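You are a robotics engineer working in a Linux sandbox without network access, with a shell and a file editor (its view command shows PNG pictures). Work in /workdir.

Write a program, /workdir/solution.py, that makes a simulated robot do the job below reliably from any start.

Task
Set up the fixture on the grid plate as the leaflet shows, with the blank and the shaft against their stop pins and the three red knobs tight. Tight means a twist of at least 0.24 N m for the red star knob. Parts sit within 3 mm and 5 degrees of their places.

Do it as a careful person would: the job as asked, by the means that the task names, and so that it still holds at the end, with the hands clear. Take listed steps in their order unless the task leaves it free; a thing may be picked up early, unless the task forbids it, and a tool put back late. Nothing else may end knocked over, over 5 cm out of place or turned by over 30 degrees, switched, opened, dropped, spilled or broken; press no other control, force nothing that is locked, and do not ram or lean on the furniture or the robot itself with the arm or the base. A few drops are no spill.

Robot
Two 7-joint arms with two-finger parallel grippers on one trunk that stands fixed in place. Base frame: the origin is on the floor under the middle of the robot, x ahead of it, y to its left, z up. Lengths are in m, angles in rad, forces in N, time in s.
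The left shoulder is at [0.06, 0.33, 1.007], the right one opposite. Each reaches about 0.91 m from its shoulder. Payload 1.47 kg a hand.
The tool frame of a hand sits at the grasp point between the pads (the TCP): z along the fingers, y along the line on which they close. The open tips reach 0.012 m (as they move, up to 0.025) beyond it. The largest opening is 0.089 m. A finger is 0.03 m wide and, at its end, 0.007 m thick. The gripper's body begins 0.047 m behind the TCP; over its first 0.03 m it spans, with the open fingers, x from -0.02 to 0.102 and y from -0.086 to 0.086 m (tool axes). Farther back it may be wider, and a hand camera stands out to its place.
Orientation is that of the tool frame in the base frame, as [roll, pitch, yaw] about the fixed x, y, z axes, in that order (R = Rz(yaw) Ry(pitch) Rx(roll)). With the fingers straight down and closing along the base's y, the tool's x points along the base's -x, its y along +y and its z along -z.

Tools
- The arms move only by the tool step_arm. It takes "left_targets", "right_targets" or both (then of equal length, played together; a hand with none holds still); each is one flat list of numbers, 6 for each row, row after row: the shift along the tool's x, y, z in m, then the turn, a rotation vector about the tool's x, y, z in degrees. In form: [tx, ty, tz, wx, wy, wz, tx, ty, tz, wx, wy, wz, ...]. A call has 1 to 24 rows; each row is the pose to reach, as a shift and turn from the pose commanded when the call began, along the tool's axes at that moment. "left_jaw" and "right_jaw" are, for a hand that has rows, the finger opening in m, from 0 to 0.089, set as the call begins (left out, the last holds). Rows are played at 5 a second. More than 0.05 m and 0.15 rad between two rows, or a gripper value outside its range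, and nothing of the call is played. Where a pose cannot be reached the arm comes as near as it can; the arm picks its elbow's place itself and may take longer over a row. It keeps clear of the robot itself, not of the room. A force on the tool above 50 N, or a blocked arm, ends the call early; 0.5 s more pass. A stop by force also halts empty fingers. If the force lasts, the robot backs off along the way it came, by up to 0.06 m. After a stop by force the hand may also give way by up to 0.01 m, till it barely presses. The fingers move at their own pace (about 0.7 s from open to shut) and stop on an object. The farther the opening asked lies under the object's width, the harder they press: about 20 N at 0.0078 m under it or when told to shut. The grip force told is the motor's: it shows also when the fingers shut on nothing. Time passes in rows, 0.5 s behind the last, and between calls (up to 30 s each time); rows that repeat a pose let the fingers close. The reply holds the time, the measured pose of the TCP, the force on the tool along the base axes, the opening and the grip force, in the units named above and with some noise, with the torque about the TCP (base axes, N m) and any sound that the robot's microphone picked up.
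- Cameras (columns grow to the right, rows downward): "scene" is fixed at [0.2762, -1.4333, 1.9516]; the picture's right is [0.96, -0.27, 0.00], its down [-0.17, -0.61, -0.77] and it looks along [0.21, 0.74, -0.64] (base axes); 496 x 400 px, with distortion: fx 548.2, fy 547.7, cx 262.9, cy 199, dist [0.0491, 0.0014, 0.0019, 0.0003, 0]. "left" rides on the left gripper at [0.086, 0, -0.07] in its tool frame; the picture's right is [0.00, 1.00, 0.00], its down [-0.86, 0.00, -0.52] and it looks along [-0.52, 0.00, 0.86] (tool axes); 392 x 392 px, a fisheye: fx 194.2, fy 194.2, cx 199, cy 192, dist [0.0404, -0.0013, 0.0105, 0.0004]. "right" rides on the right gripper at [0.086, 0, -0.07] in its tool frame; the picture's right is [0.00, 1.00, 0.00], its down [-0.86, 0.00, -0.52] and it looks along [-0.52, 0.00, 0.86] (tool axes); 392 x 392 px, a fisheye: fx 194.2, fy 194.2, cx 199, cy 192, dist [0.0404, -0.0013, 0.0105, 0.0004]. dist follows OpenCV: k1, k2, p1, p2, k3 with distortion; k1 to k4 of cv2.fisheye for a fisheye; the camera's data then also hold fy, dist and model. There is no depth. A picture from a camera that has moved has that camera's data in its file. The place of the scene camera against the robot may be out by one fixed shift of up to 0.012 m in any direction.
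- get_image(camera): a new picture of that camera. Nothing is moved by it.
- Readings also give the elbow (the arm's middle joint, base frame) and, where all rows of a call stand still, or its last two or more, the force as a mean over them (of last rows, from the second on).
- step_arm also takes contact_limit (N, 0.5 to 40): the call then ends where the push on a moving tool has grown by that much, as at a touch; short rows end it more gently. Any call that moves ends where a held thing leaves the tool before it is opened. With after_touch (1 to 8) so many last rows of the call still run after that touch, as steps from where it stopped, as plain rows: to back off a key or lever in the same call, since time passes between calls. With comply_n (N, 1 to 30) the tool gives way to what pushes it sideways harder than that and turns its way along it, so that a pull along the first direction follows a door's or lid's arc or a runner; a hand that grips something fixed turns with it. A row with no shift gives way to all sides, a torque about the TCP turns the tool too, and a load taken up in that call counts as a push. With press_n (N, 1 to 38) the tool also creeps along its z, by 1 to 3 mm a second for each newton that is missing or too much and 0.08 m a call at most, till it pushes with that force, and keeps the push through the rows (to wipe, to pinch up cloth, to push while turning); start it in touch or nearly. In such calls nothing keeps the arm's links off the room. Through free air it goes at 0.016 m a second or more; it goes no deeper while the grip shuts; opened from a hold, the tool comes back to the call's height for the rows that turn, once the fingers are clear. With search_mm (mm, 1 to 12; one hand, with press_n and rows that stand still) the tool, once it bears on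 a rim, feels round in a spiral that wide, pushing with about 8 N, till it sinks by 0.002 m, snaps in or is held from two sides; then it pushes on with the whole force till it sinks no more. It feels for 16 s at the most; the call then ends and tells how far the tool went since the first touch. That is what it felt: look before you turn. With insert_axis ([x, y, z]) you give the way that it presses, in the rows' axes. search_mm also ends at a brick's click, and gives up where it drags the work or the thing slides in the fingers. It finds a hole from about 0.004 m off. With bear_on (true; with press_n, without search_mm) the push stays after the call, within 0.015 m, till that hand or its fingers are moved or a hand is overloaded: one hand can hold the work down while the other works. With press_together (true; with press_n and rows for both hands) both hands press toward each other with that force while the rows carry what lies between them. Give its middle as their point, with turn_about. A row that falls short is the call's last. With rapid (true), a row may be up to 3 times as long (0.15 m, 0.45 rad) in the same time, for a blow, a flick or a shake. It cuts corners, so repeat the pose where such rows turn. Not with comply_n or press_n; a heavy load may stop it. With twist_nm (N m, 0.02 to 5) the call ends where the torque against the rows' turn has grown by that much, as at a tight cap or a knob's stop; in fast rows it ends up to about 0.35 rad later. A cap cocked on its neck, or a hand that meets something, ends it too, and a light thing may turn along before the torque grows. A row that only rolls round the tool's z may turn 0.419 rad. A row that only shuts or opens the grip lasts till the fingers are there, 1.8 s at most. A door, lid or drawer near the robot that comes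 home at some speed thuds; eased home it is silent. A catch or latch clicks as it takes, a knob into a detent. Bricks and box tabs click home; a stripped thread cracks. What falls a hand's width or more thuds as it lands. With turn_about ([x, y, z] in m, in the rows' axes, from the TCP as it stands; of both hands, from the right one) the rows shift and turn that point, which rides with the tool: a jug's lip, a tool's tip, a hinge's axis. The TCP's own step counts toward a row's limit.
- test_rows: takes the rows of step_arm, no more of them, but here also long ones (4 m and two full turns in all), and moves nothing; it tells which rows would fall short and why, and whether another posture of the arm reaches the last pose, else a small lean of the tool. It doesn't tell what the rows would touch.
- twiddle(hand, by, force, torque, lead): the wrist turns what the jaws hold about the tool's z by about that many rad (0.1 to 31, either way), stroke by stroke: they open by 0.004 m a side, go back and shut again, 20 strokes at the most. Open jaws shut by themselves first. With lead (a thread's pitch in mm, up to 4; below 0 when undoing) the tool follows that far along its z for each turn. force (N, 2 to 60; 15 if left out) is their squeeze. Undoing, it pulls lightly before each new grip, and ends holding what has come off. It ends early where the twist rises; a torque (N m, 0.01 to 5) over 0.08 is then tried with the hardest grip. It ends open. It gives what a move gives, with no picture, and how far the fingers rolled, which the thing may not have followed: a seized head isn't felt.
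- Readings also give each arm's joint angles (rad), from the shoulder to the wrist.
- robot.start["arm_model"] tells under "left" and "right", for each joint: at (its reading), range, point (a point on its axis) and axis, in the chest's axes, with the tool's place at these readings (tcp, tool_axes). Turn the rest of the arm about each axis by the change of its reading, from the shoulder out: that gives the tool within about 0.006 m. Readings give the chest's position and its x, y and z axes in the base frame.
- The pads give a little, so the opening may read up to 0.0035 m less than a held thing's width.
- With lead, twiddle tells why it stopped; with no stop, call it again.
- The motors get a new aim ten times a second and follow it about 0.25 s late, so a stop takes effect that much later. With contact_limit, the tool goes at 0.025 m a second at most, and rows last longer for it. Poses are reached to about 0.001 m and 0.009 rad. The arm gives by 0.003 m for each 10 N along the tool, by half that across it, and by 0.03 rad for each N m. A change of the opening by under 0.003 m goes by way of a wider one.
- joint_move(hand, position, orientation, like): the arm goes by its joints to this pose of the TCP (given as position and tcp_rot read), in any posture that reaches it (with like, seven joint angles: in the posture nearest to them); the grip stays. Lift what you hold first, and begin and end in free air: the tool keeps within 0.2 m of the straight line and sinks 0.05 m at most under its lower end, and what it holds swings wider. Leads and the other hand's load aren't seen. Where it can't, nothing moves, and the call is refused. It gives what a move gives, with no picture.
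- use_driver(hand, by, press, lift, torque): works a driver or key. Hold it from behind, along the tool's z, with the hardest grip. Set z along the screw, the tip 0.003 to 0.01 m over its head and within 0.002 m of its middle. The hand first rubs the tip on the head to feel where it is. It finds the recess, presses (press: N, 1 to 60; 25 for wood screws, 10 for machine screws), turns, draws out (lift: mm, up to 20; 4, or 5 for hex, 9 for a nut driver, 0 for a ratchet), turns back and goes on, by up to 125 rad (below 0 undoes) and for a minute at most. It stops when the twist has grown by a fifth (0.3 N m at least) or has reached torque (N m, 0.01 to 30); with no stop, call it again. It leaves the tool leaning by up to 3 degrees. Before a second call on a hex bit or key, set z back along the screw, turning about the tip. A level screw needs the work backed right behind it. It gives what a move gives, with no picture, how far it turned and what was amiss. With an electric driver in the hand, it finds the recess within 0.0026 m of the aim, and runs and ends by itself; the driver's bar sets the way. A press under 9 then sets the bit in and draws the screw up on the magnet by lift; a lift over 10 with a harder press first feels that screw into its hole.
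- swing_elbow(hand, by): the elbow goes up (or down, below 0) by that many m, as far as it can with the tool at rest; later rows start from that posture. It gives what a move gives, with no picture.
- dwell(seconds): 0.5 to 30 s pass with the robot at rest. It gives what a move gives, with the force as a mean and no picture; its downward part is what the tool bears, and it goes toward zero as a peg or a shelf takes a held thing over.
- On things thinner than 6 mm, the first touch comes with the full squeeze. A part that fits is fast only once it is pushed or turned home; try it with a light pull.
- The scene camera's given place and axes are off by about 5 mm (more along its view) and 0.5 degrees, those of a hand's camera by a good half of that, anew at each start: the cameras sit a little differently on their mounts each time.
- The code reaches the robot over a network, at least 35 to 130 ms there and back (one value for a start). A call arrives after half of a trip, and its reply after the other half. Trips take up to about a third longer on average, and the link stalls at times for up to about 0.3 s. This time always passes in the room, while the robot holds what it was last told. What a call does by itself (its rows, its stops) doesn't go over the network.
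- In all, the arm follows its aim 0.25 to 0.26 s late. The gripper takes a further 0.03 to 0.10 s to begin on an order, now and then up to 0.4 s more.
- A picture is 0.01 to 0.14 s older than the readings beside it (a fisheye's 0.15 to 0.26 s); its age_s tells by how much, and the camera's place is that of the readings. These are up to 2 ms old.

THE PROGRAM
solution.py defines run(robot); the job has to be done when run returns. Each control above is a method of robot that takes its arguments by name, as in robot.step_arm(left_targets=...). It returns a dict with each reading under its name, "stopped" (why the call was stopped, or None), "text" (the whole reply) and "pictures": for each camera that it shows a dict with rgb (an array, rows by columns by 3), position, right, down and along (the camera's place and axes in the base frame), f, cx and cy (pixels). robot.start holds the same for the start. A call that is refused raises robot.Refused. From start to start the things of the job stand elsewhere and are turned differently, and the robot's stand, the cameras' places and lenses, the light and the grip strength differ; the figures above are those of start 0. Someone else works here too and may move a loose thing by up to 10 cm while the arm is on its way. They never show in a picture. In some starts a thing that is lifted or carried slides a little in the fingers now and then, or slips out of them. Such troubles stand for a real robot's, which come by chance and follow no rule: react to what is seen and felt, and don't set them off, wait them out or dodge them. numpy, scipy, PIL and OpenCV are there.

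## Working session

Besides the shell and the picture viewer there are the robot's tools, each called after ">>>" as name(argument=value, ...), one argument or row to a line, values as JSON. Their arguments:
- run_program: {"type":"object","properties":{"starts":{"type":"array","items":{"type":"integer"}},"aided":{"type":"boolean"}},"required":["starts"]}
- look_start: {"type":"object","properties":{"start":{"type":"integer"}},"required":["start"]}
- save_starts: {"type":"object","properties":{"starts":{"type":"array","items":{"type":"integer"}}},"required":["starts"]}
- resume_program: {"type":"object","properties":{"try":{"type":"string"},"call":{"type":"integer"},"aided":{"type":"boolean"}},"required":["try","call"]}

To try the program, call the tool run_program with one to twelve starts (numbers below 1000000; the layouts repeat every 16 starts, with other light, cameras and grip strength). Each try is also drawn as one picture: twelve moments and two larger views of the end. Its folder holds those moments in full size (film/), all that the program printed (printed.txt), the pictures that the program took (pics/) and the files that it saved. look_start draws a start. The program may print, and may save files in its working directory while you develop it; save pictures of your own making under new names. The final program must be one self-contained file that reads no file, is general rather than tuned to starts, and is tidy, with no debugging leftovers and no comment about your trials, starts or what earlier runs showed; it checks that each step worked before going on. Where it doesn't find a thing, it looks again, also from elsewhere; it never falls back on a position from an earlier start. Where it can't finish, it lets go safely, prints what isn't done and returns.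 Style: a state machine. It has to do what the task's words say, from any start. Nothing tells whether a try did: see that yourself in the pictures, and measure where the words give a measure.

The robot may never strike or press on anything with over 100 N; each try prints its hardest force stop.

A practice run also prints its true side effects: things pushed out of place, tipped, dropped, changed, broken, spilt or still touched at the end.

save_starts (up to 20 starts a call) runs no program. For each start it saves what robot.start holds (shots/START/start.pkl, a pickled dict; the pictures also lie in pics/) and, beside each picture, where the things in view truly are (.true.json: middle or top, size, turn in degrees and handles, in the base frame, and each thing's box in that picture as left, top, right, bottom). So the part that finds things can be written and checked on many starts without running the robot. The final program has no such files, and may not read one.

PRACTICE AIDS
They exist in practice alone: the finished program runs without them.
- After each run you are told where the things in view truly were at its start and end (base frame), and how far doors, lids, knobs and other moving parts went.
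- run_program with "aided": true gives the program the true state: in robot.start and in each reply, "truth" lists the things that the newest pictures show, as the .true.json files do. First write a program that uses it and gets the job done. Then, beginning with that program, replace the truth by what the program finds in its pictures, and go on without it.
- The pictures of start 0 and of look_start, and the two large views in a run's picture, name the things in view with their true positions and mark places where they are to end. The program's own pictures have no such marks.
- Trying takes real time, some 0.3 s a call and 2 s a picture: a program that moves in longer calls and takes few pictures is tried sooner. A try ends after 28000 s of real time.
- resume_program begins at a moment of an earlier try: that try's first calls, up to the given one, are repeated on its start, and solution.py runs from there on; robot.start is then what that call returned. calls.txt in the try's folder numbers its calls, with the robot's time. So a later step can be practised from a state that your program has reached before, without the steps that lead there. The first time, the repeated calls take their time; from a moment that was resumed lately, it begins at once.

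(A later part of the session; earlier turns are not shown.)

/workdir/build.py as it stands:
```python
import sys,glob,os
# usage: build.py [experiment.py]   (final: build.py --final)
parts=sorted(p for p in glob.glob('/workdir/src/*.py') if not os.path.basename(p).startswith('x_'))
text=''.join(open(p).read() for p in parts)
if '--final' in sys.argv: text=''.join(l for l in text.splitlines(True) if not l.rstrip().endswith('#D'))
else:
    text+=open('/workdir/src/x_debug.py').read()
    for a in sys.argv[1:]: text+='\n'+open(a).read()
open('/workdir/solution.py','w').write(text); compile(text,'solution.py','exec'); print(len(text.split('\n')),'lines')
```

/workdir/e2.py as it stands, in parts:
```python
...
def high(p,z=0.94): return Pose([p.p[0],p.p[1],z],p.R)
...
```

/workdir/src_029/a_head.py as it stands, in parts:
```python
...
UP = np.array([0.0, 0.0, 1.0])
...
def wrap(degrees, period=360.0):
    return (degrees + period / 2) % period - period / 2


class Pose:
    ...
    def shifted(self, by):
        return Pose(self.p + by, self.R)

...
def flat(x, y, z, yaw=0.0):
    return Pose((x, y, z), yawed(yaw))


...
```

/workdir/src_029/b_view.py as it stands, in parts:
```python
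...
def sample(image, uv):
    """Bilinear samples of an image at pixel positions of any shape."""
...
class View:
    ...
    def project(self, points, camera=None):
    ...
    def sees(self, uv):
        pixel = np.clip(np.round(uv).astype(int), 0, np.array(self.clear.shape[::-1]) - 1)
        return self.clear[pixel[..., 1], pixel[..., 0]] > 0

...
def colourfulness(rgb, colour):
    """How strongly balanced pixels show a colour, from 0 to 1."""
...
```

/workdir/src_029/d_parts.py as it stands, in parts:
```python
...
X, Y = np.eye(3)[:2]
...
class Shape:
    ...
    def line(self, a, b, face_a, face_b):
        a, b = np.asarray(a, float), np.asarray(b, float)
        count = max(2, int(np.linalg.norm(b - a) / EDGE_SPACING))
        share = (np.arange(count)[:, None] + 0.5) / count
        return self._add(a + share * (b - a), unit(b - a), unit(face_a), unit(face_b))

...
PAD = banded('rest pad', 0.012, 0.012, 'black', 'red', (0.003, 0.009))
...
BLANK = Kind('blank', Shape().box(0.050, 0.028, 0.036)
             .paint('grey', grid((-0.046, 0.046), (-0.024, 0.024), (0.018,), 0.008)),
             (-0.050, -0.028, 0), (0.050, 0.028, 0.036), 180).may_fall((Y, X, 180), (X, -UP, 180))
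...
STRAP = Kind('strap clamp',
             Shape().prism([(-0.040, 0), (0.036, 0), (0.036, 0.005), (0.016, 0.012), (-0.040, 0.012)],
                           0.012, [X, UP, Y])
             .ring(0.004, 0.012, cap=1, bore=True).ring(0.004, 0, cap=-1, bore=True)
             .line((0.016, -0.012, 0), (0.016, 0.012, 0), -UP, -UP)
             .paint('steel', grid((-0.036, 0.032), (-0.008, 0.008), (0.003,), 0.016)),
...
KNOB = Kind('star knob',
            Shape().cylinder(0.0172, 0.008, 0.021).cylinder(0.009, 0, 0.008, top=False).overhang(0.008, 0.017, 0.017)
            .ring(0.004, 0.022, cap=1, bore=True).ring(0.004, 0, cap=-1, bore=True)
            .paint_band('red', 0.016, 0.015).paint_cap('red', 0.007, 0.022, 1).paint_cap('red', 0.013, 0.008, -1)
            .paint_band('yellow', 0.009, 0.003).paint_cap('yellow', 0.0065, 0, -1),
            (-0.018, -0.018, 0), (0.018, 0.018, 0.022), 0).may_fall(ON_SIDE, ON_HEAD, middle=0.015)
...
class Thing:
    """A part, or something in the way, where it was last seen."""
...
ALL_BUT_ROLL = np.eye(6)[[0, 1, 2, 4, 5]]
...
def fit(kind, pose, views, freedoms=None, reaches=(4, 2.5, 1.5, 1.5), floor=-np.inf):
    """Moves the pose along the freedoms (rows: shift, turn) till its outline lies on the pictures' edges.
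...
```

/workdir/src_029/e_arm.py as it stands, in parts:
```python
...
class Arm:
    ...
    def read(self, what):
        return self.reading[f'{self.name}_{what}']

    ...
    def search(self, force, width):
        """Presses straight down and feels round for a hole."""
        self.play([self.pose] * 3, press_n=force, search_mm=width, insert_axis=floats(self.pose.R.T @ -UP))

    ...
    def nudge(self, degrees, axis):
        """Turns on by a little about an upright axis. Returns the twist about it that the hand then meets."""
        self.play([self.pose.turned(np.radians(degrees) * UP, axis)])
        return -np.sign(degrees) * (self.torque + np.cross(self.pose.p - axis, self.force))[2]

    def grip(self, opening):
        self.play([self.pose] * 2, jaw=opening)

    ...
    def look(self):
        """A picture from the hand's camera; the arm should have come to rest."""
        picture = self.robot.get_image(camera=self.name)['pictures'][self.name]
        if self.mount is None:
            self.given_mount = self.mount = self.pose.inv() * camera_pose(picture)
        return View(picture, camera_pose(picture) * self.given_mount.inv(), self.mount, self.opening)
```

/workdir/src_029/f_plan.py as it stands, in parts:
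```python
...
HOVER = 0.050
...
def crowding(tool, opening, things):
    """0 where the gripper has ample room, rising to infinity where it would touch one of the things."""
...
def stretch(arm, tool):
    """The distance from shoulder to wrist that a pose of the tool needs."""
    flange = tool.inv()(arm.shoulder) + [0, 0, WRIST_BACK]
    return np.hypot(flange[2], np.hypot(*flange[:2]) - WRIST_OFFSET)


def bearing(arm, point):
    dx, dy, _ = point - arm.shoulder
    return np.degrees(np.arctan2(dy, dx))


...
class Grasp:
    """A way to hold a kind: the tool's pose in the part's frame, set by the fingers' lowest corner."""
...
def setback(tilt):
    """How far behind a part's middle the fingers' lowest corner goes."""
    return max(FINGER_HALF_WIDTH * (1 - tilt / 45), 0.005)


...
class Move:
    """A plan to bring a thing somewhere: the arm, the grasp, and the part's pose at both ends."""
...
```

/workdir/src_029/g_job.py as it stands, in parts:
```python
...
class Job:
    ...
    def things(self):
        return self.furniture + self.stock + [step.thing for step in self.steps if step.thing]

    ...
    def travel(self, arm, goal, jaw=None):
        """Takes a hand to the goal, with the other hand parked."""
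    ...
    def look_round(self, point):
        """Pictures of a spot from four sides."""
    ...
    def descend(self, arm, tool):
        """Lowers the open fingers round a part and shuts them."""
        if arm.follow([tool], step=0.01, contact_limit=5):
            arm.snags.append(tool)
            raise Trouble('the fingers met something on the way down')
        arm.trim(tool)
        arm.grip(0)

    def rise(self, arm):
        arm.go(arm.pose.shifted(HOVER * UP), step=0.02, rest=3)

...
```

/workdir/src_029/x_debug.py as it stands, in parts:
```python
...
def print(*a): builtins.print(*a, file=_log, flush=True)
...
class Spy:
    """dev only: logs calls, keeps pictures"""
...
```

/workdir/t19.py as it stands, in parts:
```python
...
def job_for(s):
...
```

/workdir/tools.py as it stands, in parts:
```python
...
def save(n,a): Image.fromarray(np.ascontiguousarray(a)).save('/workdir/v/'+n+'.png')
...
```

```bash
cd /workdir && cat > e12.py <<'EOF'
# dev: blank group only; far knob tightened with several grasps, drift and knob angle measured
VARIANTS = [('right', 30, None, 0.005), ('left', 25, None, 0.005), ('right', 25, 0.012, 0.002), ('left', 30, 0.010, 0.002),
            ('right', 40, None, 0.005), ('left', 25, 0.004, 0.011)]
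def lobes(centre, views, z=0.020):
    ang = np.arange(84) * 2 * np.pi / 84; rad = np.arange(0.013, 0.0215, 0.0004)
    pts = centre + z * UP + rad[:, None, None] * np.stack([np.cos(ang), np.sin(ang), 0 * ang], -1)
    out = []
    for v in views:
        uv = v.project(pts)
        if v.sees(uv).all(): out.append(np.mean(colourfulness(sample(v.rgb, uv), 'red').sum(0) * 0.4 * np.exp(7j * ang)) * 2)
    x = max(out, key=abs, default=0j)
    return np.degrees(np.angle(x)) / 7 % (360 / 7), abs(x)
class TestJob(Job):
    def __init__(s, robot):
        super().__init__(robot); s.first = int(round(abs(robot.start['left_position'][0]) * 1e4)) % len(VARIANTS); s.line = []; s.done = 0
    def survey_rack(s):
        nxt = super().survey_rack()
        s.steps = [st for st in s.steps if st.place.p[1] > 0.03]; s.step = s.steps[0]
        return nxt
    def choose(s):
        if s.robot.last['t'] > 2300: return s.give_up
        return super().choose()
    def measure(s, what):
        place = s.plate * flat(0.002, 0.084, PAD.high[2]); V = s.look_round(place.p)
        pose, sup = fit(BLANK, place, V, ALL_BUT_ROLL, (5, 4, 2.5, 1.5, 1.5))
        t = 'M %-18s %s t%4d blank (%4.1f %4.1f %4.1f) %4.1f' % (what, s.busy.name[0], s.robot.last['t'], *((pose.p - place.p) * 1000), pose.yaw - place.yaw)
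        for st in s.steps:
            if st.kind is STRAP:
                sp = s.place(st); p2, sup = fit(STRAP, sp, V, ALL_BUT_ROLL, (5, 4, 2.5, 1.5, 1.5))
                t += ' | strap (%4.1f %4.1f) %4.1f' % (*((p2.p - sp.p)[:2] * 1000), wrap(p2.yaw - sp.yaw, 360))
        print(t + ' | lobes %.1f %.2f' % lobes(s.place(s.step).p, V))
        return pose.yaw - place.yaw
    def choose_knob(s):
        far, near = s.steps[-2:]
        if near.tight_rounds == 0: s.step = near; return s.tighten
        s.step = far
        if s.done == len(VARIANTS): builtins.print('; '.join(s.line)); return s.finish
        name, tilt, back, height = v = VARIANTS[(s.first + s.done) % len(VARIANTS)]; s.done += 1; print('VARIANT', v)
        arm, place = s.arms[name], s.place(far); things = [t for t in s.things() if t is not far.thing]
        grasp = Grasp(KNOB, 0, tilt, [-(back or setback(tilt)), 0, height], 0.035); s.move = Move(0.0, arm, grasp)
        middle = bearing(arm, place.p)
        def take(yaw):
            tool = flat(*place.p, yaw) * grasp.tool
            s.travel(arm, tool.shifted(HOVER * UP), jaw=grasp.open + 0.002)
            print('hover lobes %.1f %.2f' % lobes(place.p, [arm.look()]))
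            s.descend(arm, tool)
        def leave():
            arm.grip(grasp.open + 0.002); s.rise(arm); print('hover lobes %.1f %.2f' % lobes(place.p, [arm.look()]))
        if s.done > 1:
            take(middle - 17); print('undo', [round(float(arm.nudge(3.0, place.p)), 2) for _ in range(11)]); leave()
        s.busy is arm or s.travel(arm, (flat(*place.p, middle) * grasp.tool).shifted(HOVER * UP))
        a = s.measure('before')
        take(middle + 18); T = []; O = []
        for _ in range(36): T.append(round(float(arm.nudge(-1.0, place.p)), 2)); O.append(int(round(arm.opening * 1e4)) - 350)
        print('twists', T, arm.read('grasp_force')); print('opens', O); leave()
        b = s.measure('after'); s.line.append('%s%d %.1f' % (name[0], tilt, b - a)); far.tight_rounds = 1
        return s.choose
def run(robot):
    try: TestJob(Spy(robot)).run()
    except Exception:
        import traceback; print(traceback.format_exc()); builtins.print(traceback.format_exc()[-300:])
EOF
cat > t46.py <<'EOF'
from t19 import *
J=job_for(0); J.stock=[]
for st in J.steps: st.thing=Thing(st.kind,J.place(st))
st=J.steps[-3]; things=[t for t in J.things() if t is not st.thing]; place=J.place(st)
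for name,tilt,back,height in [('right', 30, None, 0.005), ('left', 25, None, 0.005), ('right', 25, 0.012, 0.002), ('left', 30, 0.010, 0.002),('right', 40, None, 0.005), ('left', 25, 0.004, 0.011)]:
    arm=J.arms[name]; g_=Grasp(KNOB,0,tilt,[-(back or setback(tilt)),0,height],0.035); m=bearing(arm,place.p)
    builtins.print(name,tilt,[('%.3f'%stretch(arm,(flat(*place.p,m+d)*g_.tool).shifted(.05*UP)),'%.1f'%crowding(flat(*place.p,m+d)*g_.tool,g_.open,things)) for d in (-18,0,18)])
EOF
timeout 200 python3 t46.py; python3 build.py e12.py
```

```text
right 30 [('0.614', '0.0'), ('0.607', '0.0'), ('0.614', '0.3')]
left 25 [('0.623', '0.3'), ('0.618', '0.0'), ('0.623', '0.0')]
right 25 [('0.626', '0.0'), ('0.620', '0.9'), ('0.626', '1.6')]
left 30 [('0.600', '1.6'), ('0.594', '0.5'), ('0.600', '0.0')]
right 40 [('0.579', '0.0'), ('0.571', '0.0'), ('0.579', '0.3')]
left 25 [('0.627', '0.0'), ('0.621', '0.0'), ('0.627', '0.0')]
2157 lines
```

>>> run_program(
  starts=[142,137,138,143,128,136],
)

```text
start 142: the program ran to its end; ended at 1842 s after 1168 calls; force stops 0; side effects: none; picture: runs/031_start142/film.png
truly, at the start (base frame, m): red-banded rest pad middle [0.633, 0.325, 0.76], turned -87.0 degrees; red-banded rest pad middle [0.636, 0.274, 0.76], turned -87.0 degrees; red-banded rest pad middle [0.639, 0.223, 0.76], turned -87.0 degrees; blue-banded stop pin middle [0.642, 0.173, 0.768], turned -87.0 degrees; blue-banded stop pin middle [0.644, 0.122, 0.768], turned -87.0 degrees; blue-banded stop pin middle [0.691, 0.328, 0.768], turned -87.0 degrees; blue-banded stop pin middle [0.694, 0.278, 0.768], turned -87.0 degrees; yellow-banded heel post middle [0.697, 0.227, 0.778], turned -87.0 degrees; yellow-banded heel post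 middle [0.699, 0.176, 0.778], turned -87.0 degrees; yellow-banded heel post middle [0.702, 0.125, 0.778], turned -87.0 degrees; black vee block middle [0.753, 0.29, 0.768], turned -87.0 degrees; black vee block middle [0.76, 0.17, 0.768], turned -87.0 degrees; square aluminium blank middle [0.821, -0.339, 0.758], turned -58.0 degrees; turned aluminium shaft middle [0.838, -0.522, 0.763], turned -119.0 degrees; steel strap clamp middle [0.588, -0.302, 0.746], turned -88.0 degrees; steel strap clamp middle [0.632, -0.297, 0.746], turned -88.0 degrees
truly, at the end (base frame, m): red-banded rest pad middle [0.72, -0.02, 0.762], turned -69.0 degrees; blue-banded stop pin middle [0.75, 0.04, 0.77], turned -146.0 degrees; blue-banded stop pin middle [0.781, -0.02, 0.77], turned -57.0 degrees; blue-banded stop pin middle [0.691, 0.328, 0.768], turned -87.0 degrees; blue-banded stop pin middle [0.69, 0.041, 0.77], turned -147.0 degrees; yellow-banded heel post middle [0.63, 0.01, 0.78], turned -99.0 degrees; yellow-banded heel post middle [0.7, 0.175, 0.778], turned -87.0 degrees; yellow-banded heel post middle [0.81, 0.01, 0.78], turned -66.0 degrees; black vee block middle [0.753, 0.29, 0.768], turned -87.0 degrees; black vee block middle [0.76, 0.17, 0.768], turned -87.0 degrees; square aluminium blank middle [0.723, 0.005, 0.792], turned -91.0 degrees; turned aluminium shaft middle [0.838, -0.522, 0.763], turned -119.0 degrees; steel strap clamp middle [0.783, 0.009, 0.816], turned -1.0 degrees; steel strap clamp middle [0.632, -0.297, 0.746], turned -88.0 degrees; steel strap clamp middle [0.659, 0.01, 0.816], turned -178.0 degrees; red star knob middle [0.547, -0.384, 0.751], turned -103.0 degrees
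526 pick clamp the fingers met something on the way dow
l30 0.6; r40 0.0; l25 -0.5; r30 -0.7; l25 -0.5; r25 -0.6
left 0 [] twists 0.00, 0.32

start 137: the program ran to its end; ended at 1693 s after 1087 calls; force stops 0; side effects: none; picture: runs/031_start137/film.png
truly, at the start (base frame, m): red-banded rest pad middle [0.573, 0.313, 0.76], turned -75.0 degrees; red-banded rest pad middle [0.586, 0.264, 0.76], turned -75.0 degrees; red-banded rest pad middle [0.599, 0.215, 0.76], turned -75.0 degrees; blue-banded stop pin middle [0.612, 0.165, 0.768], turned -75.0 degrees; blue-banded stop pin middle [0.626, 0.116, 0.768], turned -75.0 degrees; blue-banded stop pin middle [0.629, 0.328, 0.768], turned -75.0 degrees; blue-banded stop pin middle [0.642, 0.279, 0.768], turned -75.0 degrees; yellow-banded heel post middle [0.655, 0.23, 0.778], turned -75.0 degrees; yellow-banded heel post middle [0.668, 0.18, 0.778], turned -75.0 degrees; yellow-banded heel post middle [0.682, 0.131, 0.778], turned -75.0 degrees; black vee block middle [0.698, 0.303, 0.768], turned -75.0 degrees; black vee block middle [0.729, 0.187, 0.768], turned -75.0 degrees; square aluminium blank middle [0.846, -0.337, 0.758], turned -76.0 degrees; turned aluminium shaft middle [0.826, -0.515, 0.763], turned -73.0 degrees; steel strap clamp middle [0.579, -0.259, 0.746], turned -79.0 degrees; steel strap clamp middle [0.634, -0.289, 0.746], turned -92.0 degrees
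truly, at the end (base frame, m): red-banded rest pad middle [0.72, -0.02, 0.762], turned -61.0 degrees; blue-banded stop pin middle [0.69, 0.04, 0.77], turned -124.0 degrees; blue-banded stop pin middle [0.78, -0.02, 0.77], turned -36.0 degrees; blue-banded stop pin middle [0.629, 0.328, 0.768], turned -75.0 degrees; blue-banded stop pin middle [0.75, 0.04, 0.77], turned -146.0 degrees; yellow-banded heel post middle [0.655, 0.23, 0.778], turned -75.0 degrees; yellow-banded heel post middle [0.81, 0.01, 0.78], turned -54.0 degrees; yellow-banded heel post middle [0.63, 0.01, 0.78], turned -79.0 degrees; black vee block middle [0.698, 0.303, 0.768], turned -75.0 degrees; black vee block middle [0.729, 0.187, 0.768], turned -75.0 degrees; square aluminium blank middle [0.722, 0.004, 0.792], turned -90.0 degrees; turned aluminium shaft middle [0.826, -0.515, 0.763], turned -73.0 degrees; steel strap clamp middle [0.782, 0.009, 0.816], turned 0.0 degrees; steel strap clamp middle [0.634, -0.289, 0.746], turned -92.0 degrees; steel strap clamp middle [0.657, 0.011, 0.816], turned -180.0 degrees; red star knob middle [0.78, 0.01, 0.833], turned -23.0 degrees
l30 -0.0; r40 -0.1; l25 -0.3; r30 -0.1; l25 -0.2; r25 0.0
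left 0 [] twists 0.00, 0.32

start 138: the program ran to its end; ended at 2112 s after 1374 calls; force stops 0; side effects: none; picture: runs/031_start138/film.png
truly, at the start (base frame, m): red-banded rest pad middle [0.62, 0.357, 0.76], turned -74.0 degrees; red-banded rest pad middle [0.634, 0.308, 0.76], turned -74.0 degrees; red-banded rest pad middle [0.648, 0.259, 0.76], turned -74.0 degrees; blue-banded stop pin middle [0.662, 0.21, 0.768], turned -74.0 degrees; blue-banded stop pin middle [0.676, 0.161, 0.768], turned -74.0 degrees; blue-banded stop pin middle [0.676, 0.373, 0.768], turned -74.0 degrees; blue-banded stop pin middle [0.69, 0.324, 0.768], turned -74.0 degrees; yellow-banded heel post middle [0.704, 0.275, 0.778], turned -74.0 degrees; yellow-banded heel post middle [0.718, 0.226, 0.778], turned -74.0 degrees; yellow-banded heel post middle [0.732, 0.177, 0.778], turned -74.0 degrees; black vee block middle [0.745, 0.349, 0.768], turned -74.0 degrees; black vee block middle [0.778, 0.234, 0.768], turned -74.0 degrees; square aluminium blank middle [0.876, -0.316, 0.758], turned -73.0 degrees; turned aluminium shaft middle [0.758, -0.514, 0.763], turned -116.0 degrees; steel strap clamp middle [0.584, -0.293, 0.746], turned -92.0 degrees; steel strap clamp middle [0.652, -0.333, 0.746], turned -87.0 degrees
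truly, at the end (base frame, m): red-banded rest pad middle [0.72, -0.02, 0.762], turned -61.0 degrees; blue-banded stop pin middle [0.69, 0.04, 0.77], turned -127.0 degrees; blue-banded stop pin middle [0.781, -0.02, 0.77], turned -33.0 degrees; blue-banded stop pin middle [0.75, 0.04, 0.77], turned -146.0 degrees; blue-banded stop pin middle [0.69, 0.324, 0.768], turned -74.0 degrees; yellow-banded heel post middle [0.81, 0.01, 0.78], turned -69.0 degrees; yellow-banded heel post middle [0.63, 0.01, 0.78], turned -92.0 degrees; yellow-banded heel post middle [0.732, 0.177, 0.778], turned -74.0 degrees; black vee block middle [0.745, 0.349, 0.768], turned -74.0 degrees; black vee block middle [0.779, 0.234, 0.768], turned -74.0 degrees; square aluminium blank middle [0.723, 0.004, 0.792], turned -90.0 degrees; turned aluminium shaft middle [0.758, -0.514, 0.763], turned -116.0 degrees; steel strap clamp middle [0.658, 0.011, 0.816], turned -179.0 degrees; steel strap clamp middle [0.783, 0.009, 0.816], turned 1.0 degrees; steel strap clamp middle [0.706, -0.336, 0.746], turned -94.0 degrees; red star knob middle [0.78, 0.01, 0.833], turned -57.0 degrees
639 carry  knob it slipped out of the fingers
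l30 0.4; r40 -0.3; l25 -0.4; r30 -0.6; l25 -0.3; r25 -0.3
left 0 [] twists 0.00, 0.36

start 143: the program ran to its end; ended at 1743 s after 1093 calls; force stops 0; side effects: none; picture: runs/031_start143/film.png
truly, at the start (base frame, m): red-banded rest pad middle [0.605, 0.327, 0.76], turned -79.0 degrees; red-banded rest pad middle [0.615, 0.277, 0.76], turned -79.0 degrees; red-banded rest pad middle [0.624, 0.227, 0.76], turned -79.0 degrees; blue-banded stop pin middle [0.634, 0.176, 0.768], turned -79.0 degrees; blue-banded stop pin middle [0.643, 0.126, 0.768], turned -79.0 degrees; blue-banded stop pin middle [0.662, 0.338, 0.768], turned -79.0 degrees; blue-banded stop pin middle [0.672, 0.287, 0.768], turned -79.0 degrees; yellow-banded heel post middle [0.681, 0.237, 0.778], turned -79.0 degrees; yellow-banded heel post middle [0.691, 0.187, 0.778], turned -79.0 degrees; yellow-banded heel post middle [0.7, 0.137, 0.778], turned -79.0 degrees; black vee block middle [0.729, 0.307, 0.768], turned -79.0 degrees; black vee block middle [0.751, 0.19, 0.768], turned -79.0 degrees; square aluminium blank middle [0.85, -0.35, 0.758], turned -95.0 degrees; turned aluminium shaft middle [0.854, -0.516, 0.763], turned -59.0 degrees; steel strap clamp middle [0.563, -0.288, 0.746], turned -101.0 degrees; steel strap clamp middle [0.638, -0.321, 0.746], turned -104.0 degrees
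truly, at the end (base frame, m): red-banded rest pad middle [0.72, -0.02, 0.762], turned -49.0 degrees; blue-banded stop pin middle [0.781, -0.02, 0.77], turned -56.0 degrees; blue-banded stop pin middle [0.75, 0.04, 0.77], turned -123.0 degrees; blue-banded stop pin middle [0.69, 0.04, 0.77], turned -146.0 degrees; blue-banded stop pin middle [0.672, 0.288, 0.768], turned -79.0 degrees; yellow-banded heel post middle [0.81, 0.01, 0.78], turned -71.0 degrees; yellow-banded heel post middle [0.63, 0.01, 0.78], turned -90.0 degrees; yellow-banded heel post middle [0.7, 0.137, 0.778], turned -79.0 degrees; black vee block middle [0.729, 0.308, 0.768], turned -79.0 degrees; black vee block middle [0.751, 0.19, 0.768], turned -79.0 degrees; square aluminium blank middle [0.723, 0.004, 0.792], turned -89.0 degrees; turned aluminium shaft middle [0.854, -0.516, 0.763], turned -59.0 degrees; steel strap clamp middle [0.657, 0.01, 0.816], turned 179.0 degrees; steel strap clamp middle [0.783, 0.01, 0.816], turned -3.0 degrees; steel strap clamp middle [0.759, -0.355, 0.746], turned -85.0 degrees; red star knob middle [0.66, 0.01, 0.833], turned -13.0 degrees
r25 1.0; l30 0.0; r40 -0.4; l25 -0.3; r30 -0.3; l25 -0.1
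left 0 [] twists 0.00, 0.32

start 128: the program ran to its end; ended at 1707 s after 1061 calls; force stops 0; side effects: none; picture: runs/031_start128/film.png
truly, at the start (base frame, m): red-banded rest pad middle [0.566, 0.334, 0.76], turned -94.0 degrees; red-banded rest pad middle [0.563, 0.283, 0.76], turned -94.0 degrees; red-banded rest pad middle [0.559, 0.232, 0.76], turned -94.0 degrees; blue-banded stop pin middle [0.556, 0.181, 0.768], turned -94.0 degrees; blue-banded stop pin middle [0.553, 0.13, 0.768], turned -94.0 degrees; blue-banded stop pin middle [0.624, 0.33, 0.768], turned -94.0 degrees; blue-banded stop pin middle [0.621, 0.279, 0.768], turned -94.0 degrees; yellow-banded heel post middle [0.617, 0.228, 0.778], turned -94.0 degrees; yellow-banded heel post middle [0.614, 0.177, 0.778], turned -94.0 degrees; yellow-banded heel post middle [0.611, 0.126, 0.778], turned -94.0 degrees; black vee block middle [0.681, 0.284, 0.768], turned -94.0 degrees; black vee block middle [0.673, 0.164, 0.768], turned -94.0 degrees; square aluminium blank middle [0.86, -0.346, 0.758], turned -105.0 degrees; turned aluminium shaft middle [0.815, -0.484, 0.763], turned -65.0 degrees; steel strap clamp middle [0.59, -0.328, 0.746], turned -96.0 degrees; steel strap clamp middle [0.558, -0.233, 0.746], turned -72.0 degrees
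truly, at the end (base frame, m): red-banded rest pad middle [0.72, -0.02, 0.762], turned -80.0 degrees; blue-banded stop pin middle [0.69, 0.041, 0.77], turned -146.0 degrees; blue-banded stop pin middle [0.781, -0.02, 0.77], turned -79.0 degrees; blue-banded stop pin middle [0.624, 0.33, 0.768], turned -94.0 degrees; blue-banded stop pin middle [0.75, 0.04, 0.77], turned -169.0 degrees; yellow-banded heel post middle [0.63, 0.01, 0.78], turned -100.0 degrees; yellow-banded heel post middle [0.81, 0.01, 0.78], turned -74.0 degrees; yellow-banded heel post middle [0.61, 0.127, 0.778], turned -94.0 degrees; black vee block middle [0.681, 0.284, 0.768], turned -94.0 degrees; black vee block middle [0.673, 0.165, 0.768], turned -94.0 degrees; square aluminium blank middle [0.723, 0.005, 0.792], turned -90.0 degrees; turned aluminium shaft middle [0.815, -0.484, 0.763], turned -65.0 degrees; steel strap clamp middle [0.658, 0.011, 0.816], turned 180.0 degrees; steel strap clamp middle [0.783, 0.009, 0.816], turned 1.0 degrees; steel strap clamp middle [0.665, -0.33, 0.746], turned -66.0 degrees; red star knob middle [0.66, 0.01, 0.833], turned 10.0 degrees
r25 0.5; l30 0.4; r40 -0.3; l25 -0.4; r30 -0.3; l25 -0.2
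left 0 [] twists 0.00, 0.33

start 136: the program ran to its end; ended at 1620 s after 1070 calls; force stops 0; side effects: none; picture: runs/031_start136/film.png
truly, at the start (base frame, m): red-banded rest pad middle [0.569, 0.354, 0.76], turned -65.0 degrees; red-banded rest pad middle [0.59, 0.308, 0.76], turned -65.0 degrees; red-banded rest pad middle [0.612, 0.262, 0.76], turned -65.0 degrees; blue-banded stop pin middle [0.634, 0.216, 0.768], turned -65.0 degrees; blue-banded stop pin middle [0.655, 0.17, 0.768], turned -65.0 degrees; blue-banded stop pin middle [0.621, 0.379, 0.768], turned -65.0 degrees; blue-banded stop pin middle [0.643, 0.333, 0.768], turned -65.0 degrees; yellow-banded heel post middle [0.664, 0.287, 0.778], turned -65.0 degrees; yellow-banded heel post middle [0.686, 0.241, 0.778], turned -65.0 degrees; yellow-banded heel post middle [0.708, 0.195, 0.778], turned -65.0 degrees; black vee block middle [0.693, 0.367, 0.768], turned -65.0 degrees; black vee block middle [0.744, 0.258, 0.768], turned -65.0 degrees; square aluminium blank middle [0.845, -0.28, 0.758], turned -91.0 degrees; turned aluminium shaft middle [0.864, -0.4, 0.763], turned -59.0 degrees; steel strap clamp middle [0.561, -0.286, 0.746], turned -94.0 degrees; steel strap clamp middle [0.618, -0.31, 0.746], turned -87.0 degrees
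truly, at the end (base frame, m): red-banded rest pad middle [0.72, -0.02, 0.762], turned -59.0 degrees; blue-banded stop pin middle [0.781, -0.02, 0.77], turned -34.0 degrees; blue-banded stop pin middle [0.69, 0.04, 0.77], turned -124.0 degrees; blue-banded stop pin middle [0.75, 0.04, 0.77], turned -141.0 degrees; yellow-banded heel post middle [0.81, 0.01, 0.78], turned -58.0 degrees; yellow-banded heel post middle [0.686, 0.241, 0.778], turned -65.0 degrees; yellow-banded heel post middle [0.63, 0.01, 0.78], turned -70.0 degrees; black vee block middle [0.693, 0.367, 0.768], turned -65.0 degrees; black vee block middle [0.744, 0.258, 0.768], turned -65.0 degrees; square aluminium blank middle [0.723, 0.004, 0.792], turned -91.0 degrees; turned aluminium shaft middle [0.864, -0.4, 0.763], turned -59.0 degrees; steel strap clamp middle [0.782, 0.009, 0.816], turned 0.0 degrees; steel strap clamp middle [0.659, 0.01, 0.816], turned 180.0 degrees; steel strap clamp middle [0.666, -0.321, 0.746], turned -89.0 degrees; red star knob middle [0.599, -0.391, 0.751], turned -53.0 degrees; red star knob middle [0.66, 0.01, 0.833], turned 25.0 degrees
r30 -0.0; l25 -0.2; r25 -0.3; l30 -0.2; r40 -0.3; l25 -0.0
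left 0 [] twists 0.00, 0.36
```

```bash
cd /workdir; cp sol_029.py solution.py; for s in 142 137 138 143 128 136; do echo == $s; grep "^M \|^VARIANT" runs/031_start$s/log.txt | sed 's/VARIANT//; s/^M //; s/  */ /g; s/strap//g; s/blank//' | cut -c1-120; done
```

```text
== 142
 ('left', 30, 0.01, 0.002)
before l t1292  ( 1.1 0.4 -1.6) 0.1 |  (-0.8 -0.1) -1.1 |  (-0.0 0.1) 1.2 | lobes 39.8 0.54
after l t1347  ( 1.2 0.7 -1.7) 0.7 |  (-0.5 -1.2) 0.3 |  ( 0.2 -0.1) 1.8 | lobes 23.3 0.62
 ('right', 40, None, 0.005)
before r t1387  ( 0.7 1.0 -1.0) 0.5 |  (-0.4 0.1) -1.7 |  ( 0.1 0.1) 1.3 | lobes 3.3 0.59
after r t1444  ( 1.1 1.2 -1.3) 0.5 |  (-0.1 -0.9) -0.2 |  ( 0.2 0.2) 1.6 | lobes 27.8 0.64
 ('left', 25, 0.004, 0.011)
before l t1486  ( 1.4 0.9 -1.6) 0.5 |  ( 0.4 -0.1) -2.2 |  ( 0.1 0.1) 2.1 | lobes 9.1 0.70
after l t1540  ( 1.4 0.8 -1.7) 0.0 |  ( 0.6 -1.1) -0.4 |  ( 0.2 0.3) 1.6 | lobes 33.8 0.54
 ('right', 30, None, 0.005)
before r t1582  ( 1.1 0.8 -1.1) 0.0 |  ( 0.3 -0.1) -2.3 |  (-0.0 0.2) 1.6 | lobes 5.9 0.63
after r t1640  ( 1.0 0.6 -1.0) -0.6 |  ( 0.4 -0.7) -1.3 |  (-0.0 0.4) 1.6 | lobes 24.5 0.62
 ('left', 25, None, 0.005)
before l t1678  ( 1.7 0.6 -1.6) 0.1 |  ( 0.7 -0.3) -2.2 |  ( 0.3 0.2) 1.8 | lobes 4.4 0.66
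after l t1736  ( 1.7 0.4 -1.7) -0.4 |  ( 0.7 -0.7) -1.4 |  ( 0.2 0.4) 1.7 | lobes 33.4 0.56
 ('right', 25, 0.012, 0.002)
before r t1782  ( 1.0 0.5 -0.9) -0.5 |  ( 0.6 -0.3) -1.6 |  ( 0.0 0.2) 1.8 | lobes 5.5 0.66
after r t1837  ( 1.2 0.4 -1.2) -1.0 |  ( 0.3 -0.8) -0.9 |  ( 0.1 0.4) 1.8 | lobes 26.9 0.63
== 137
 ('left', 30, 0.01, 0.002)
before l t1159  ( 0.6 0.8 -1.9) 0.1 |  (-0.0 -0.4) 0.1 |  (-1.0 0.5) 0.2 | lobes 40.6 0.56
after l t1212  ( 0.5 0.4 -1.6) 0.0 |  (-0.0 -1.1) 1.2 |  (-1.2 0.5) 0.2 | lobes 21.0 0.67
 ('right', 40, None, 0.005)
before r t1253  ( 0.9 0.8 -1.7) -0.2 |  ( 0.5 -0.5) 0.6 |  (-0.4 0.7) -0.1 | lobes 34.1 0.65
after r t1306  ( 0.7 0.6 -1.3) -0.3 |  ( 0.2 -0.9) 0.8 |  (-0.5 0.6) -0.0 | lobes 19.5 0.60
 ('left', 25, 0.004, 0.011)
before l t1349  ( 0.7 0.7 -1.5) 0.4 |  (-0.0 -0.7) 0.7 |  (-1.1 0.7) 0.0 | lobes 43.8 0.55
after l t1405  ( 0.5 0.4 -1.7) 0.1 |  (-0.2 -1.1) 1.0 |  (-1.0 0.6) 0.2 | lobes 18.7 0.66
 ('right', 30, None, 0.005)
before r t1446  ( 1.0 0.6 -1.6) -0.1 |  ( 0.3 -0.6) 0.2 |  (-0.4 0.5) -0.0 | lobes 31.9 0.67
after r t1496  ( 0.9 0.5 -1.4) -0.2 |  ( 0.4 -0.9) 0.5 |  (-0.4 0.6) 0.1 | lobes 19.0 0.62
 ('left', 25, None, 0.005)
before l t1540  ( 0.5 0.6 -1.8) 0.4 |  (-0.0 -0.7) 0.3 |  (-1.3 0.8) 0.1 | lobes 44.5 0.57
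after l t1594  ( 0.6 0.4 -2.0) 0.2 |  ( 0.1 -1.1) 0.6 |  (-1.2 0.7) 0.1 | lobes 16.5 0.71
 ('right', 25, 0.012, 0.002)
before r t1631  ( 1.1 0.6 -1.4) -0.1 |  ( 0.4 -0.5) 0.1 |  (-0.2 0.6) -0.0 | lobes 33.1 0.66
after r t1688  ( 0.8 0.3 -1.7) -0.0 |  ( 0.3 -0.8) 0.2 |  (-0.4 0.6) -0.1 | lobes 15.7 0.61
== 138
 ('left', 30, 0.01, 0.002)
before l t1591  ( 0.5 0.6 -1.2) 0.4 |  ( 0.2 0.3) 0.2 |  (-0.2 0.8) 1.7 | lobes 4.8 0.61
after l t1647  ( 0.8 0.7 -1.1) 0.8 |  ( 0.3 -0.8) 1.4 |  (-0.2 0.7) 1.6 | lobes 35.7 0.57
 ('right', 40, None, 0.005)
before r t1688  ( 1.0 0.5 -0.9) 0.9 |  ( 0.7 -0.2) 0.1 |  ( 0.2 0.4) 1.1 | lobes 4.0 0.60
after r t1744  ( 0.8 0.3 -0.9) 0.5 |  ( 0.6 -0.8) 1.0 |  ( 0.1 0.5) 1.1 | lobes 35.3 0.67
 ('left', 25, 0.004, 0.011)
before l t1784  ( 0.8 0.9 -1.3) 1.1 |  ( 0.5 -0.0) -0.2 |  (-0.1 0.8) 1.2 | lobes 13.5 0.65
after l t1834  ( 0.8 0.5 -1.2) 0.6 |  ( 0.4 -0.6) 0.6 |  (-0.2 0.7) 1.4 | lobes 38.4 0.62
 ('right', 30, None, 0.005)
before r t1870  ( 0.9 0.2 -0.7) 0.8 |  ( 0.8 -0.6) 0.0 |  ( 0.1 0.2) 1.1 | lobes 3.0 0.62
after r t1921  ( 0.9 0.1 -0.9) 0.2 |  ( 0.6 -0.9) 0.8 |  ( 0.1 0.3) 1.2 | lobes 34.9 0.65
 ('left', 25, None, 0.005)
before l t1960  ( 0.9 0.7 -0.9) 0.8 |  ( 0.4 -0.1) 0.2 |  (-0.1 0.8) 1.6 | lobes 13.8 0.65
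after l t2018  ( 0.9 0.3 -1.2) 0.4 |  ( 0.1 -0.7) 0.9 |  (-0.0 0.6) 1.5 | lobes 38.2 0.60
 ('right', 25, 0.012, 0.002)
before r t2057  ( 0.9 0.2 -1.0) 0.5 |  ( 0.8 -0.4) 0.2 |  ( 0.1 0.3) 1.2 | lobes 5.1 0.59
after r t2106  ( 0.7 -0.2 -0.7) 0.2 |  ( 0.5 -1.0) 0.8 |  ( 0.1 0.0) 1.4 | lobes 34.0 0.67
== 143
 ('right', 25, 0.012, 0.002)
before r t1201  ( 0.8 0.5 -1.4) -0.1 |  ( 0.2 -0.4) -0.3 |  (-0.6 0.6) -0.5 | lobes 2.1 0.62
after r t1260  ( 1.0 1.2 -1.2) 0.9 |  ( 0.8 -0.9) 0.1 |  (-0.6 0.7) -0.3 | lobes 33.0 0.59
 ('left', 30, 0.01, 0.002)
before l t1303  ( 1.1 1.0 -1.1) 1.0 |  ( 0.3 -0.6) -1.1 |  (-0.7 0.8) -0.3 | lobes 14.0 0.69
after l t1356  ( 1.0 1.0 -1.4) 1.0 |  ( 0.5 -0.8) -0.8 |  (-1.0 0.8) -0.3 | lobes 34.4 0.56
 ('right', 40, None, 0.005)
before r t1396  ( 1.3 0.9 -1.4) 0.9 |  ( 1.2 -0.0) -2.5 |  (-0.4 0.5) -0.5 | lobes 3.9 0.57
after r t1447  ( 1.3 0.4 -1.5) 0.5 |  ( 1.3 -0.6) -1.5 |  (-0.6 0.4) -0.9 | lobes 29.7 0.62
 ('left', 25, 0.004, 0.011)
before l t1487  ( 0.8 0.7 -1.2) 1.2 |  ( 0.7 -0.1) -2.6 |  (-1.0 0.5) -0.5 | lobes 9.9 0.70
after l t1542  ( 0.9 0.4 -1.5) 0.9 |  ( 0.7 -0.6) -2.0 |  (-1.0 0.4) -0.8 | lobes 35.9 0.57
 ('right', 30, None, 0.005)
before r t1587  ( 1.3 0.5 -1.5) 0.8 |  ( 1.4 -0.0) -3.0 |  (-0.7 0.3) -1.1 | lobes 5.3 0.58
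after r t1640  ( 1.3 0.2 -1.8) 0.6 |  ( 1.1 -0.4) -2.2 |  (-0.8 0.1) -1.3 | lobes 27.8 0.63
 ('left', 25, None, 0.005)
before l t1685  ( 0.9 0.5 -1.3) 1.1 |  ( 0.8 0.1) -3.2 |  (-1.0 0.4) -0.9 | lobes 37.5 0.56
after l t1738  ( 1.0 0.2 -1.2) 1.1 |  ( 0.8 -0.4) -2.5 |  (-0.9 0.3) -1.2 | lobes 24.7 0.62
== 128
 ('right', 25, 0.012, 0.002)
before r t1187  ( 1.3 0.9 -1.3) -0.4 |  ( 0.6 0.5) 0.7 |  ( 0.1 0.7) -0.4 | lobes 11.5 0.60
after r t1243  ( 1.2 0.8 -1.3) 0.1 |  ( 0.3 -0.8) 2.4 |  ( 0.2 0.7) -0.5 | lobes 45.4 0.66
 ('left', 30, 0.01, 0.002)
before l t1280  ( 1.4 1.0 -1.1) 0.2 |  ( 0.5 -0.5) 1.8 |  (-0.4 0.9) -0.4 | lobes 25.5 0.57
after l t1333  ( 1.3 1.2 -1.1) 0.6 |  ( 0.3 -1.0) 1.8 |  (-0.6 0.8) -0.3 | lobes 49.2 0.60
 ('right', 40, None, 0.005)
before r t1369  ( 1.5 1.3 -1.1) 0.3 |  ( 0.9 -0.2) 0.5 |  ( 0.1 0.6) -0.5 | lobes 18.2 0.62
after r t1422  ( 1.1 0.8 -1.2) -0.0 |  ( 0.6 -0.8) 1.5 |  ( 0.1 0.6) -0.5 | lobes 42.2 0.67
 ('left', 25, 0.004, 0.011)
before l t1459  ( 1.6 1.3 -0.7) 0.6 |  ( 0.9 -0.2) 0.5 |  (-0.2 0.9) -0.4 | lobes 17.3 0.61
after l t1516  ( 1.7 0.8 -1.2) 0.2 |  ( 0.6 -0.9) 1.2 |  (-0.4 0.8) -0.3 | lobes 49.1 0.54
 ('right', 30, None, 0.005)
before r t1558  ( 1.6 0.8 -1.1) 0.2 |  ( 0.7 -0.3) 0.6 |  ( 0.3 0.5) -0.3 | lobes 18.3 0.63
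after r t1608  ( 1.3 0.6 -1.6) -0.1 |  ( 0.9 -0.7) 1.1 |  ( 0.0 0.6) -0.7 | lobes 40.4 0.63
 ('left', 25, None, 0.005)
before l t1648  ( 1.6 0.7 -0.9) 0.2 |  ( 0.5 -0.7) 0.9 |  (-0.4 0.8) -0.5 | lobes 49.2 0.50
after l t1702  ( 1.4 0.4 -0.8) -0.0 |  ( 0.4 -1.2) 1.1 |  (-0.5 0.6) -0.6 | lobes 39.8 0.51
== 136
 ('right', 30, None, 0.005)
before r t1119  ( 1.3 0.7 -0.9) -0.6 |  ( 0.0 -0.8) 0.7 |  ( 0.1 0.4) -0.1 | lobes 45.7 0.68
after r t1167  ( 1.5 0.5 -1.0) -0.6 |  ( 0.2 -0.9) 1.0 |  ( 0.2 0.3) -0.2 | lobes 25.1 0.67
 ('left', 25, None, 0.005)
before l t1208  ( 1.5 0.8 -1.1) -0.3 |  ( 0.4 -0.7) 0.5 |  ( 0.1 0.7) -0.3 | lobes 36.1 0.54
after l t1262  ( 1.7 0.5 -1.2) -0.5 |  ( 0.3 -1.1) 0.8 |  ( 0.2 0.6) -0.3 | lobes 21.0 0.65
 ('right', 25, 0.012, 0.002)
before r t1298  ( 1.4 0.7 -1.1) -0.4 |  ( 0.2 -0.4) 0.1 |  ( 0.4 0.3) -0.5 | lobes 2.4 0.66
after r t1351  ( 1.3 0.4 -1.0) -0.7 |  ( 0.0 -1.1) 0.6 |  ( 0.4 0.2) -0.6 | lobes 26.8 0.70
 ('left', 30, 0.01, 0.002)
before l t1392  ( 1.5 0.7 -1.6) -0.3 |  ( 0.3 -0.6) 0.5 |  ( 0.1 0.6) 0.0 | lobes 36.5 0.51
after l t1441  ( 1.5 0.4 -1.1) -0.5 |  ( 0.3 -1.1) 0.6 |  ( 0.1 0.5) -0.2 | lobes 22.4 0.62
 ('right', 40, None, 0.005)
before r t1477  ( 1.2 0.4 -0.8) -0.3 |  ( 0.2 -0.7) 0.0 |  ( 0.4 0.1) -0.3 | lobes 2.5 0.69
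after r t1529  ( 1.6 0.3 -1.6) -0.6 |  ( 0.3 -1.0) 0.4 |  ( 0.5 0.2) -0.6 | lobes 26.2 0.70
 ('left', 25, 0.004, 0.011)
before l t1563  ( 1.5 0.5 -1.6) -0.3 |  ( 0.3 -0.8) 0.0 |  ( 0.2 0.8) -0.5 | lobes 35.0 0.53
after l t1615  ( 1.4 0.4 -1.5) -0.3 |  ( 0.2 -1.1) 0.6 |  ( 0.2 0.7) -0.5 | lobes 25.1 0.56
```

```bash
cd /workdir && cat > t47.py <<'EOF'
import re,numpy as np,cv2
from PIL import Image
S=[142,137,138,143,128,136]; order=["('right', 30","('left', 25, None","('right', 25","('left', 30","('right', 40","('left', 25, 0.004"]
W,H=300,190; im=np.full((H*6,W*6,3),255,np.uint8)
for r,s in enumerate(S):
    L=open(f'runs/031_start{s}/log.txt').read().split('VARIANT ')[1:]
    for n,b in enumerate(L):
        c=[b.startswith(o) for o in order].index(True)
        T=eval(re.search(r'twists (\[.*\])',b).group(1)); O=eval(re.search(r'opens (\[.*\])',b).group(1)); g=re.search(r'twists \[.*\] ([\d.]+)',b).group(1)
        lo=[float(x) for x in re.findall(r'\| lobes ([\d.]+)',b)]; bl=[float(x) for x in re.findall(r'blank \(.*?\) +(-?[\d.]+)',b)]
        x0,y0=c*W,r*H; Y=lambda v:int(y0+H-20-v*330)
        for v,col in ((0,0),(0.24,100),(0.3,200)): cv2.line(im,(x0,Y(v)),(x0+W-10,Y(v)),(col,col,col),1)
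        cv2.polylines(im,[np.array([(x0+5+8*i,Y(t)) for i,t in enumerate(T)])],False,(200,0,0),2)
        cv2.polylines(im,[np.array([(x0+5+8*i,Y(o*0.015)) for i,o in enumerate(O)])],False,(0,0,200),1)
        cv2.putText(im,f'{s} #{n} {b[2]}{b.split(",")[1]} g{g} knob{(lo[0]-lo[1]+8)%51.43-8:.0f} bl{bl[1]-bl[0]:+.1f}',(x0,y0+14),0,0.45,(0,0,0),1)
Image.fromarray(im).save('v/a.png')
EOF
python3 t47.py
```

```text
(no output)
```

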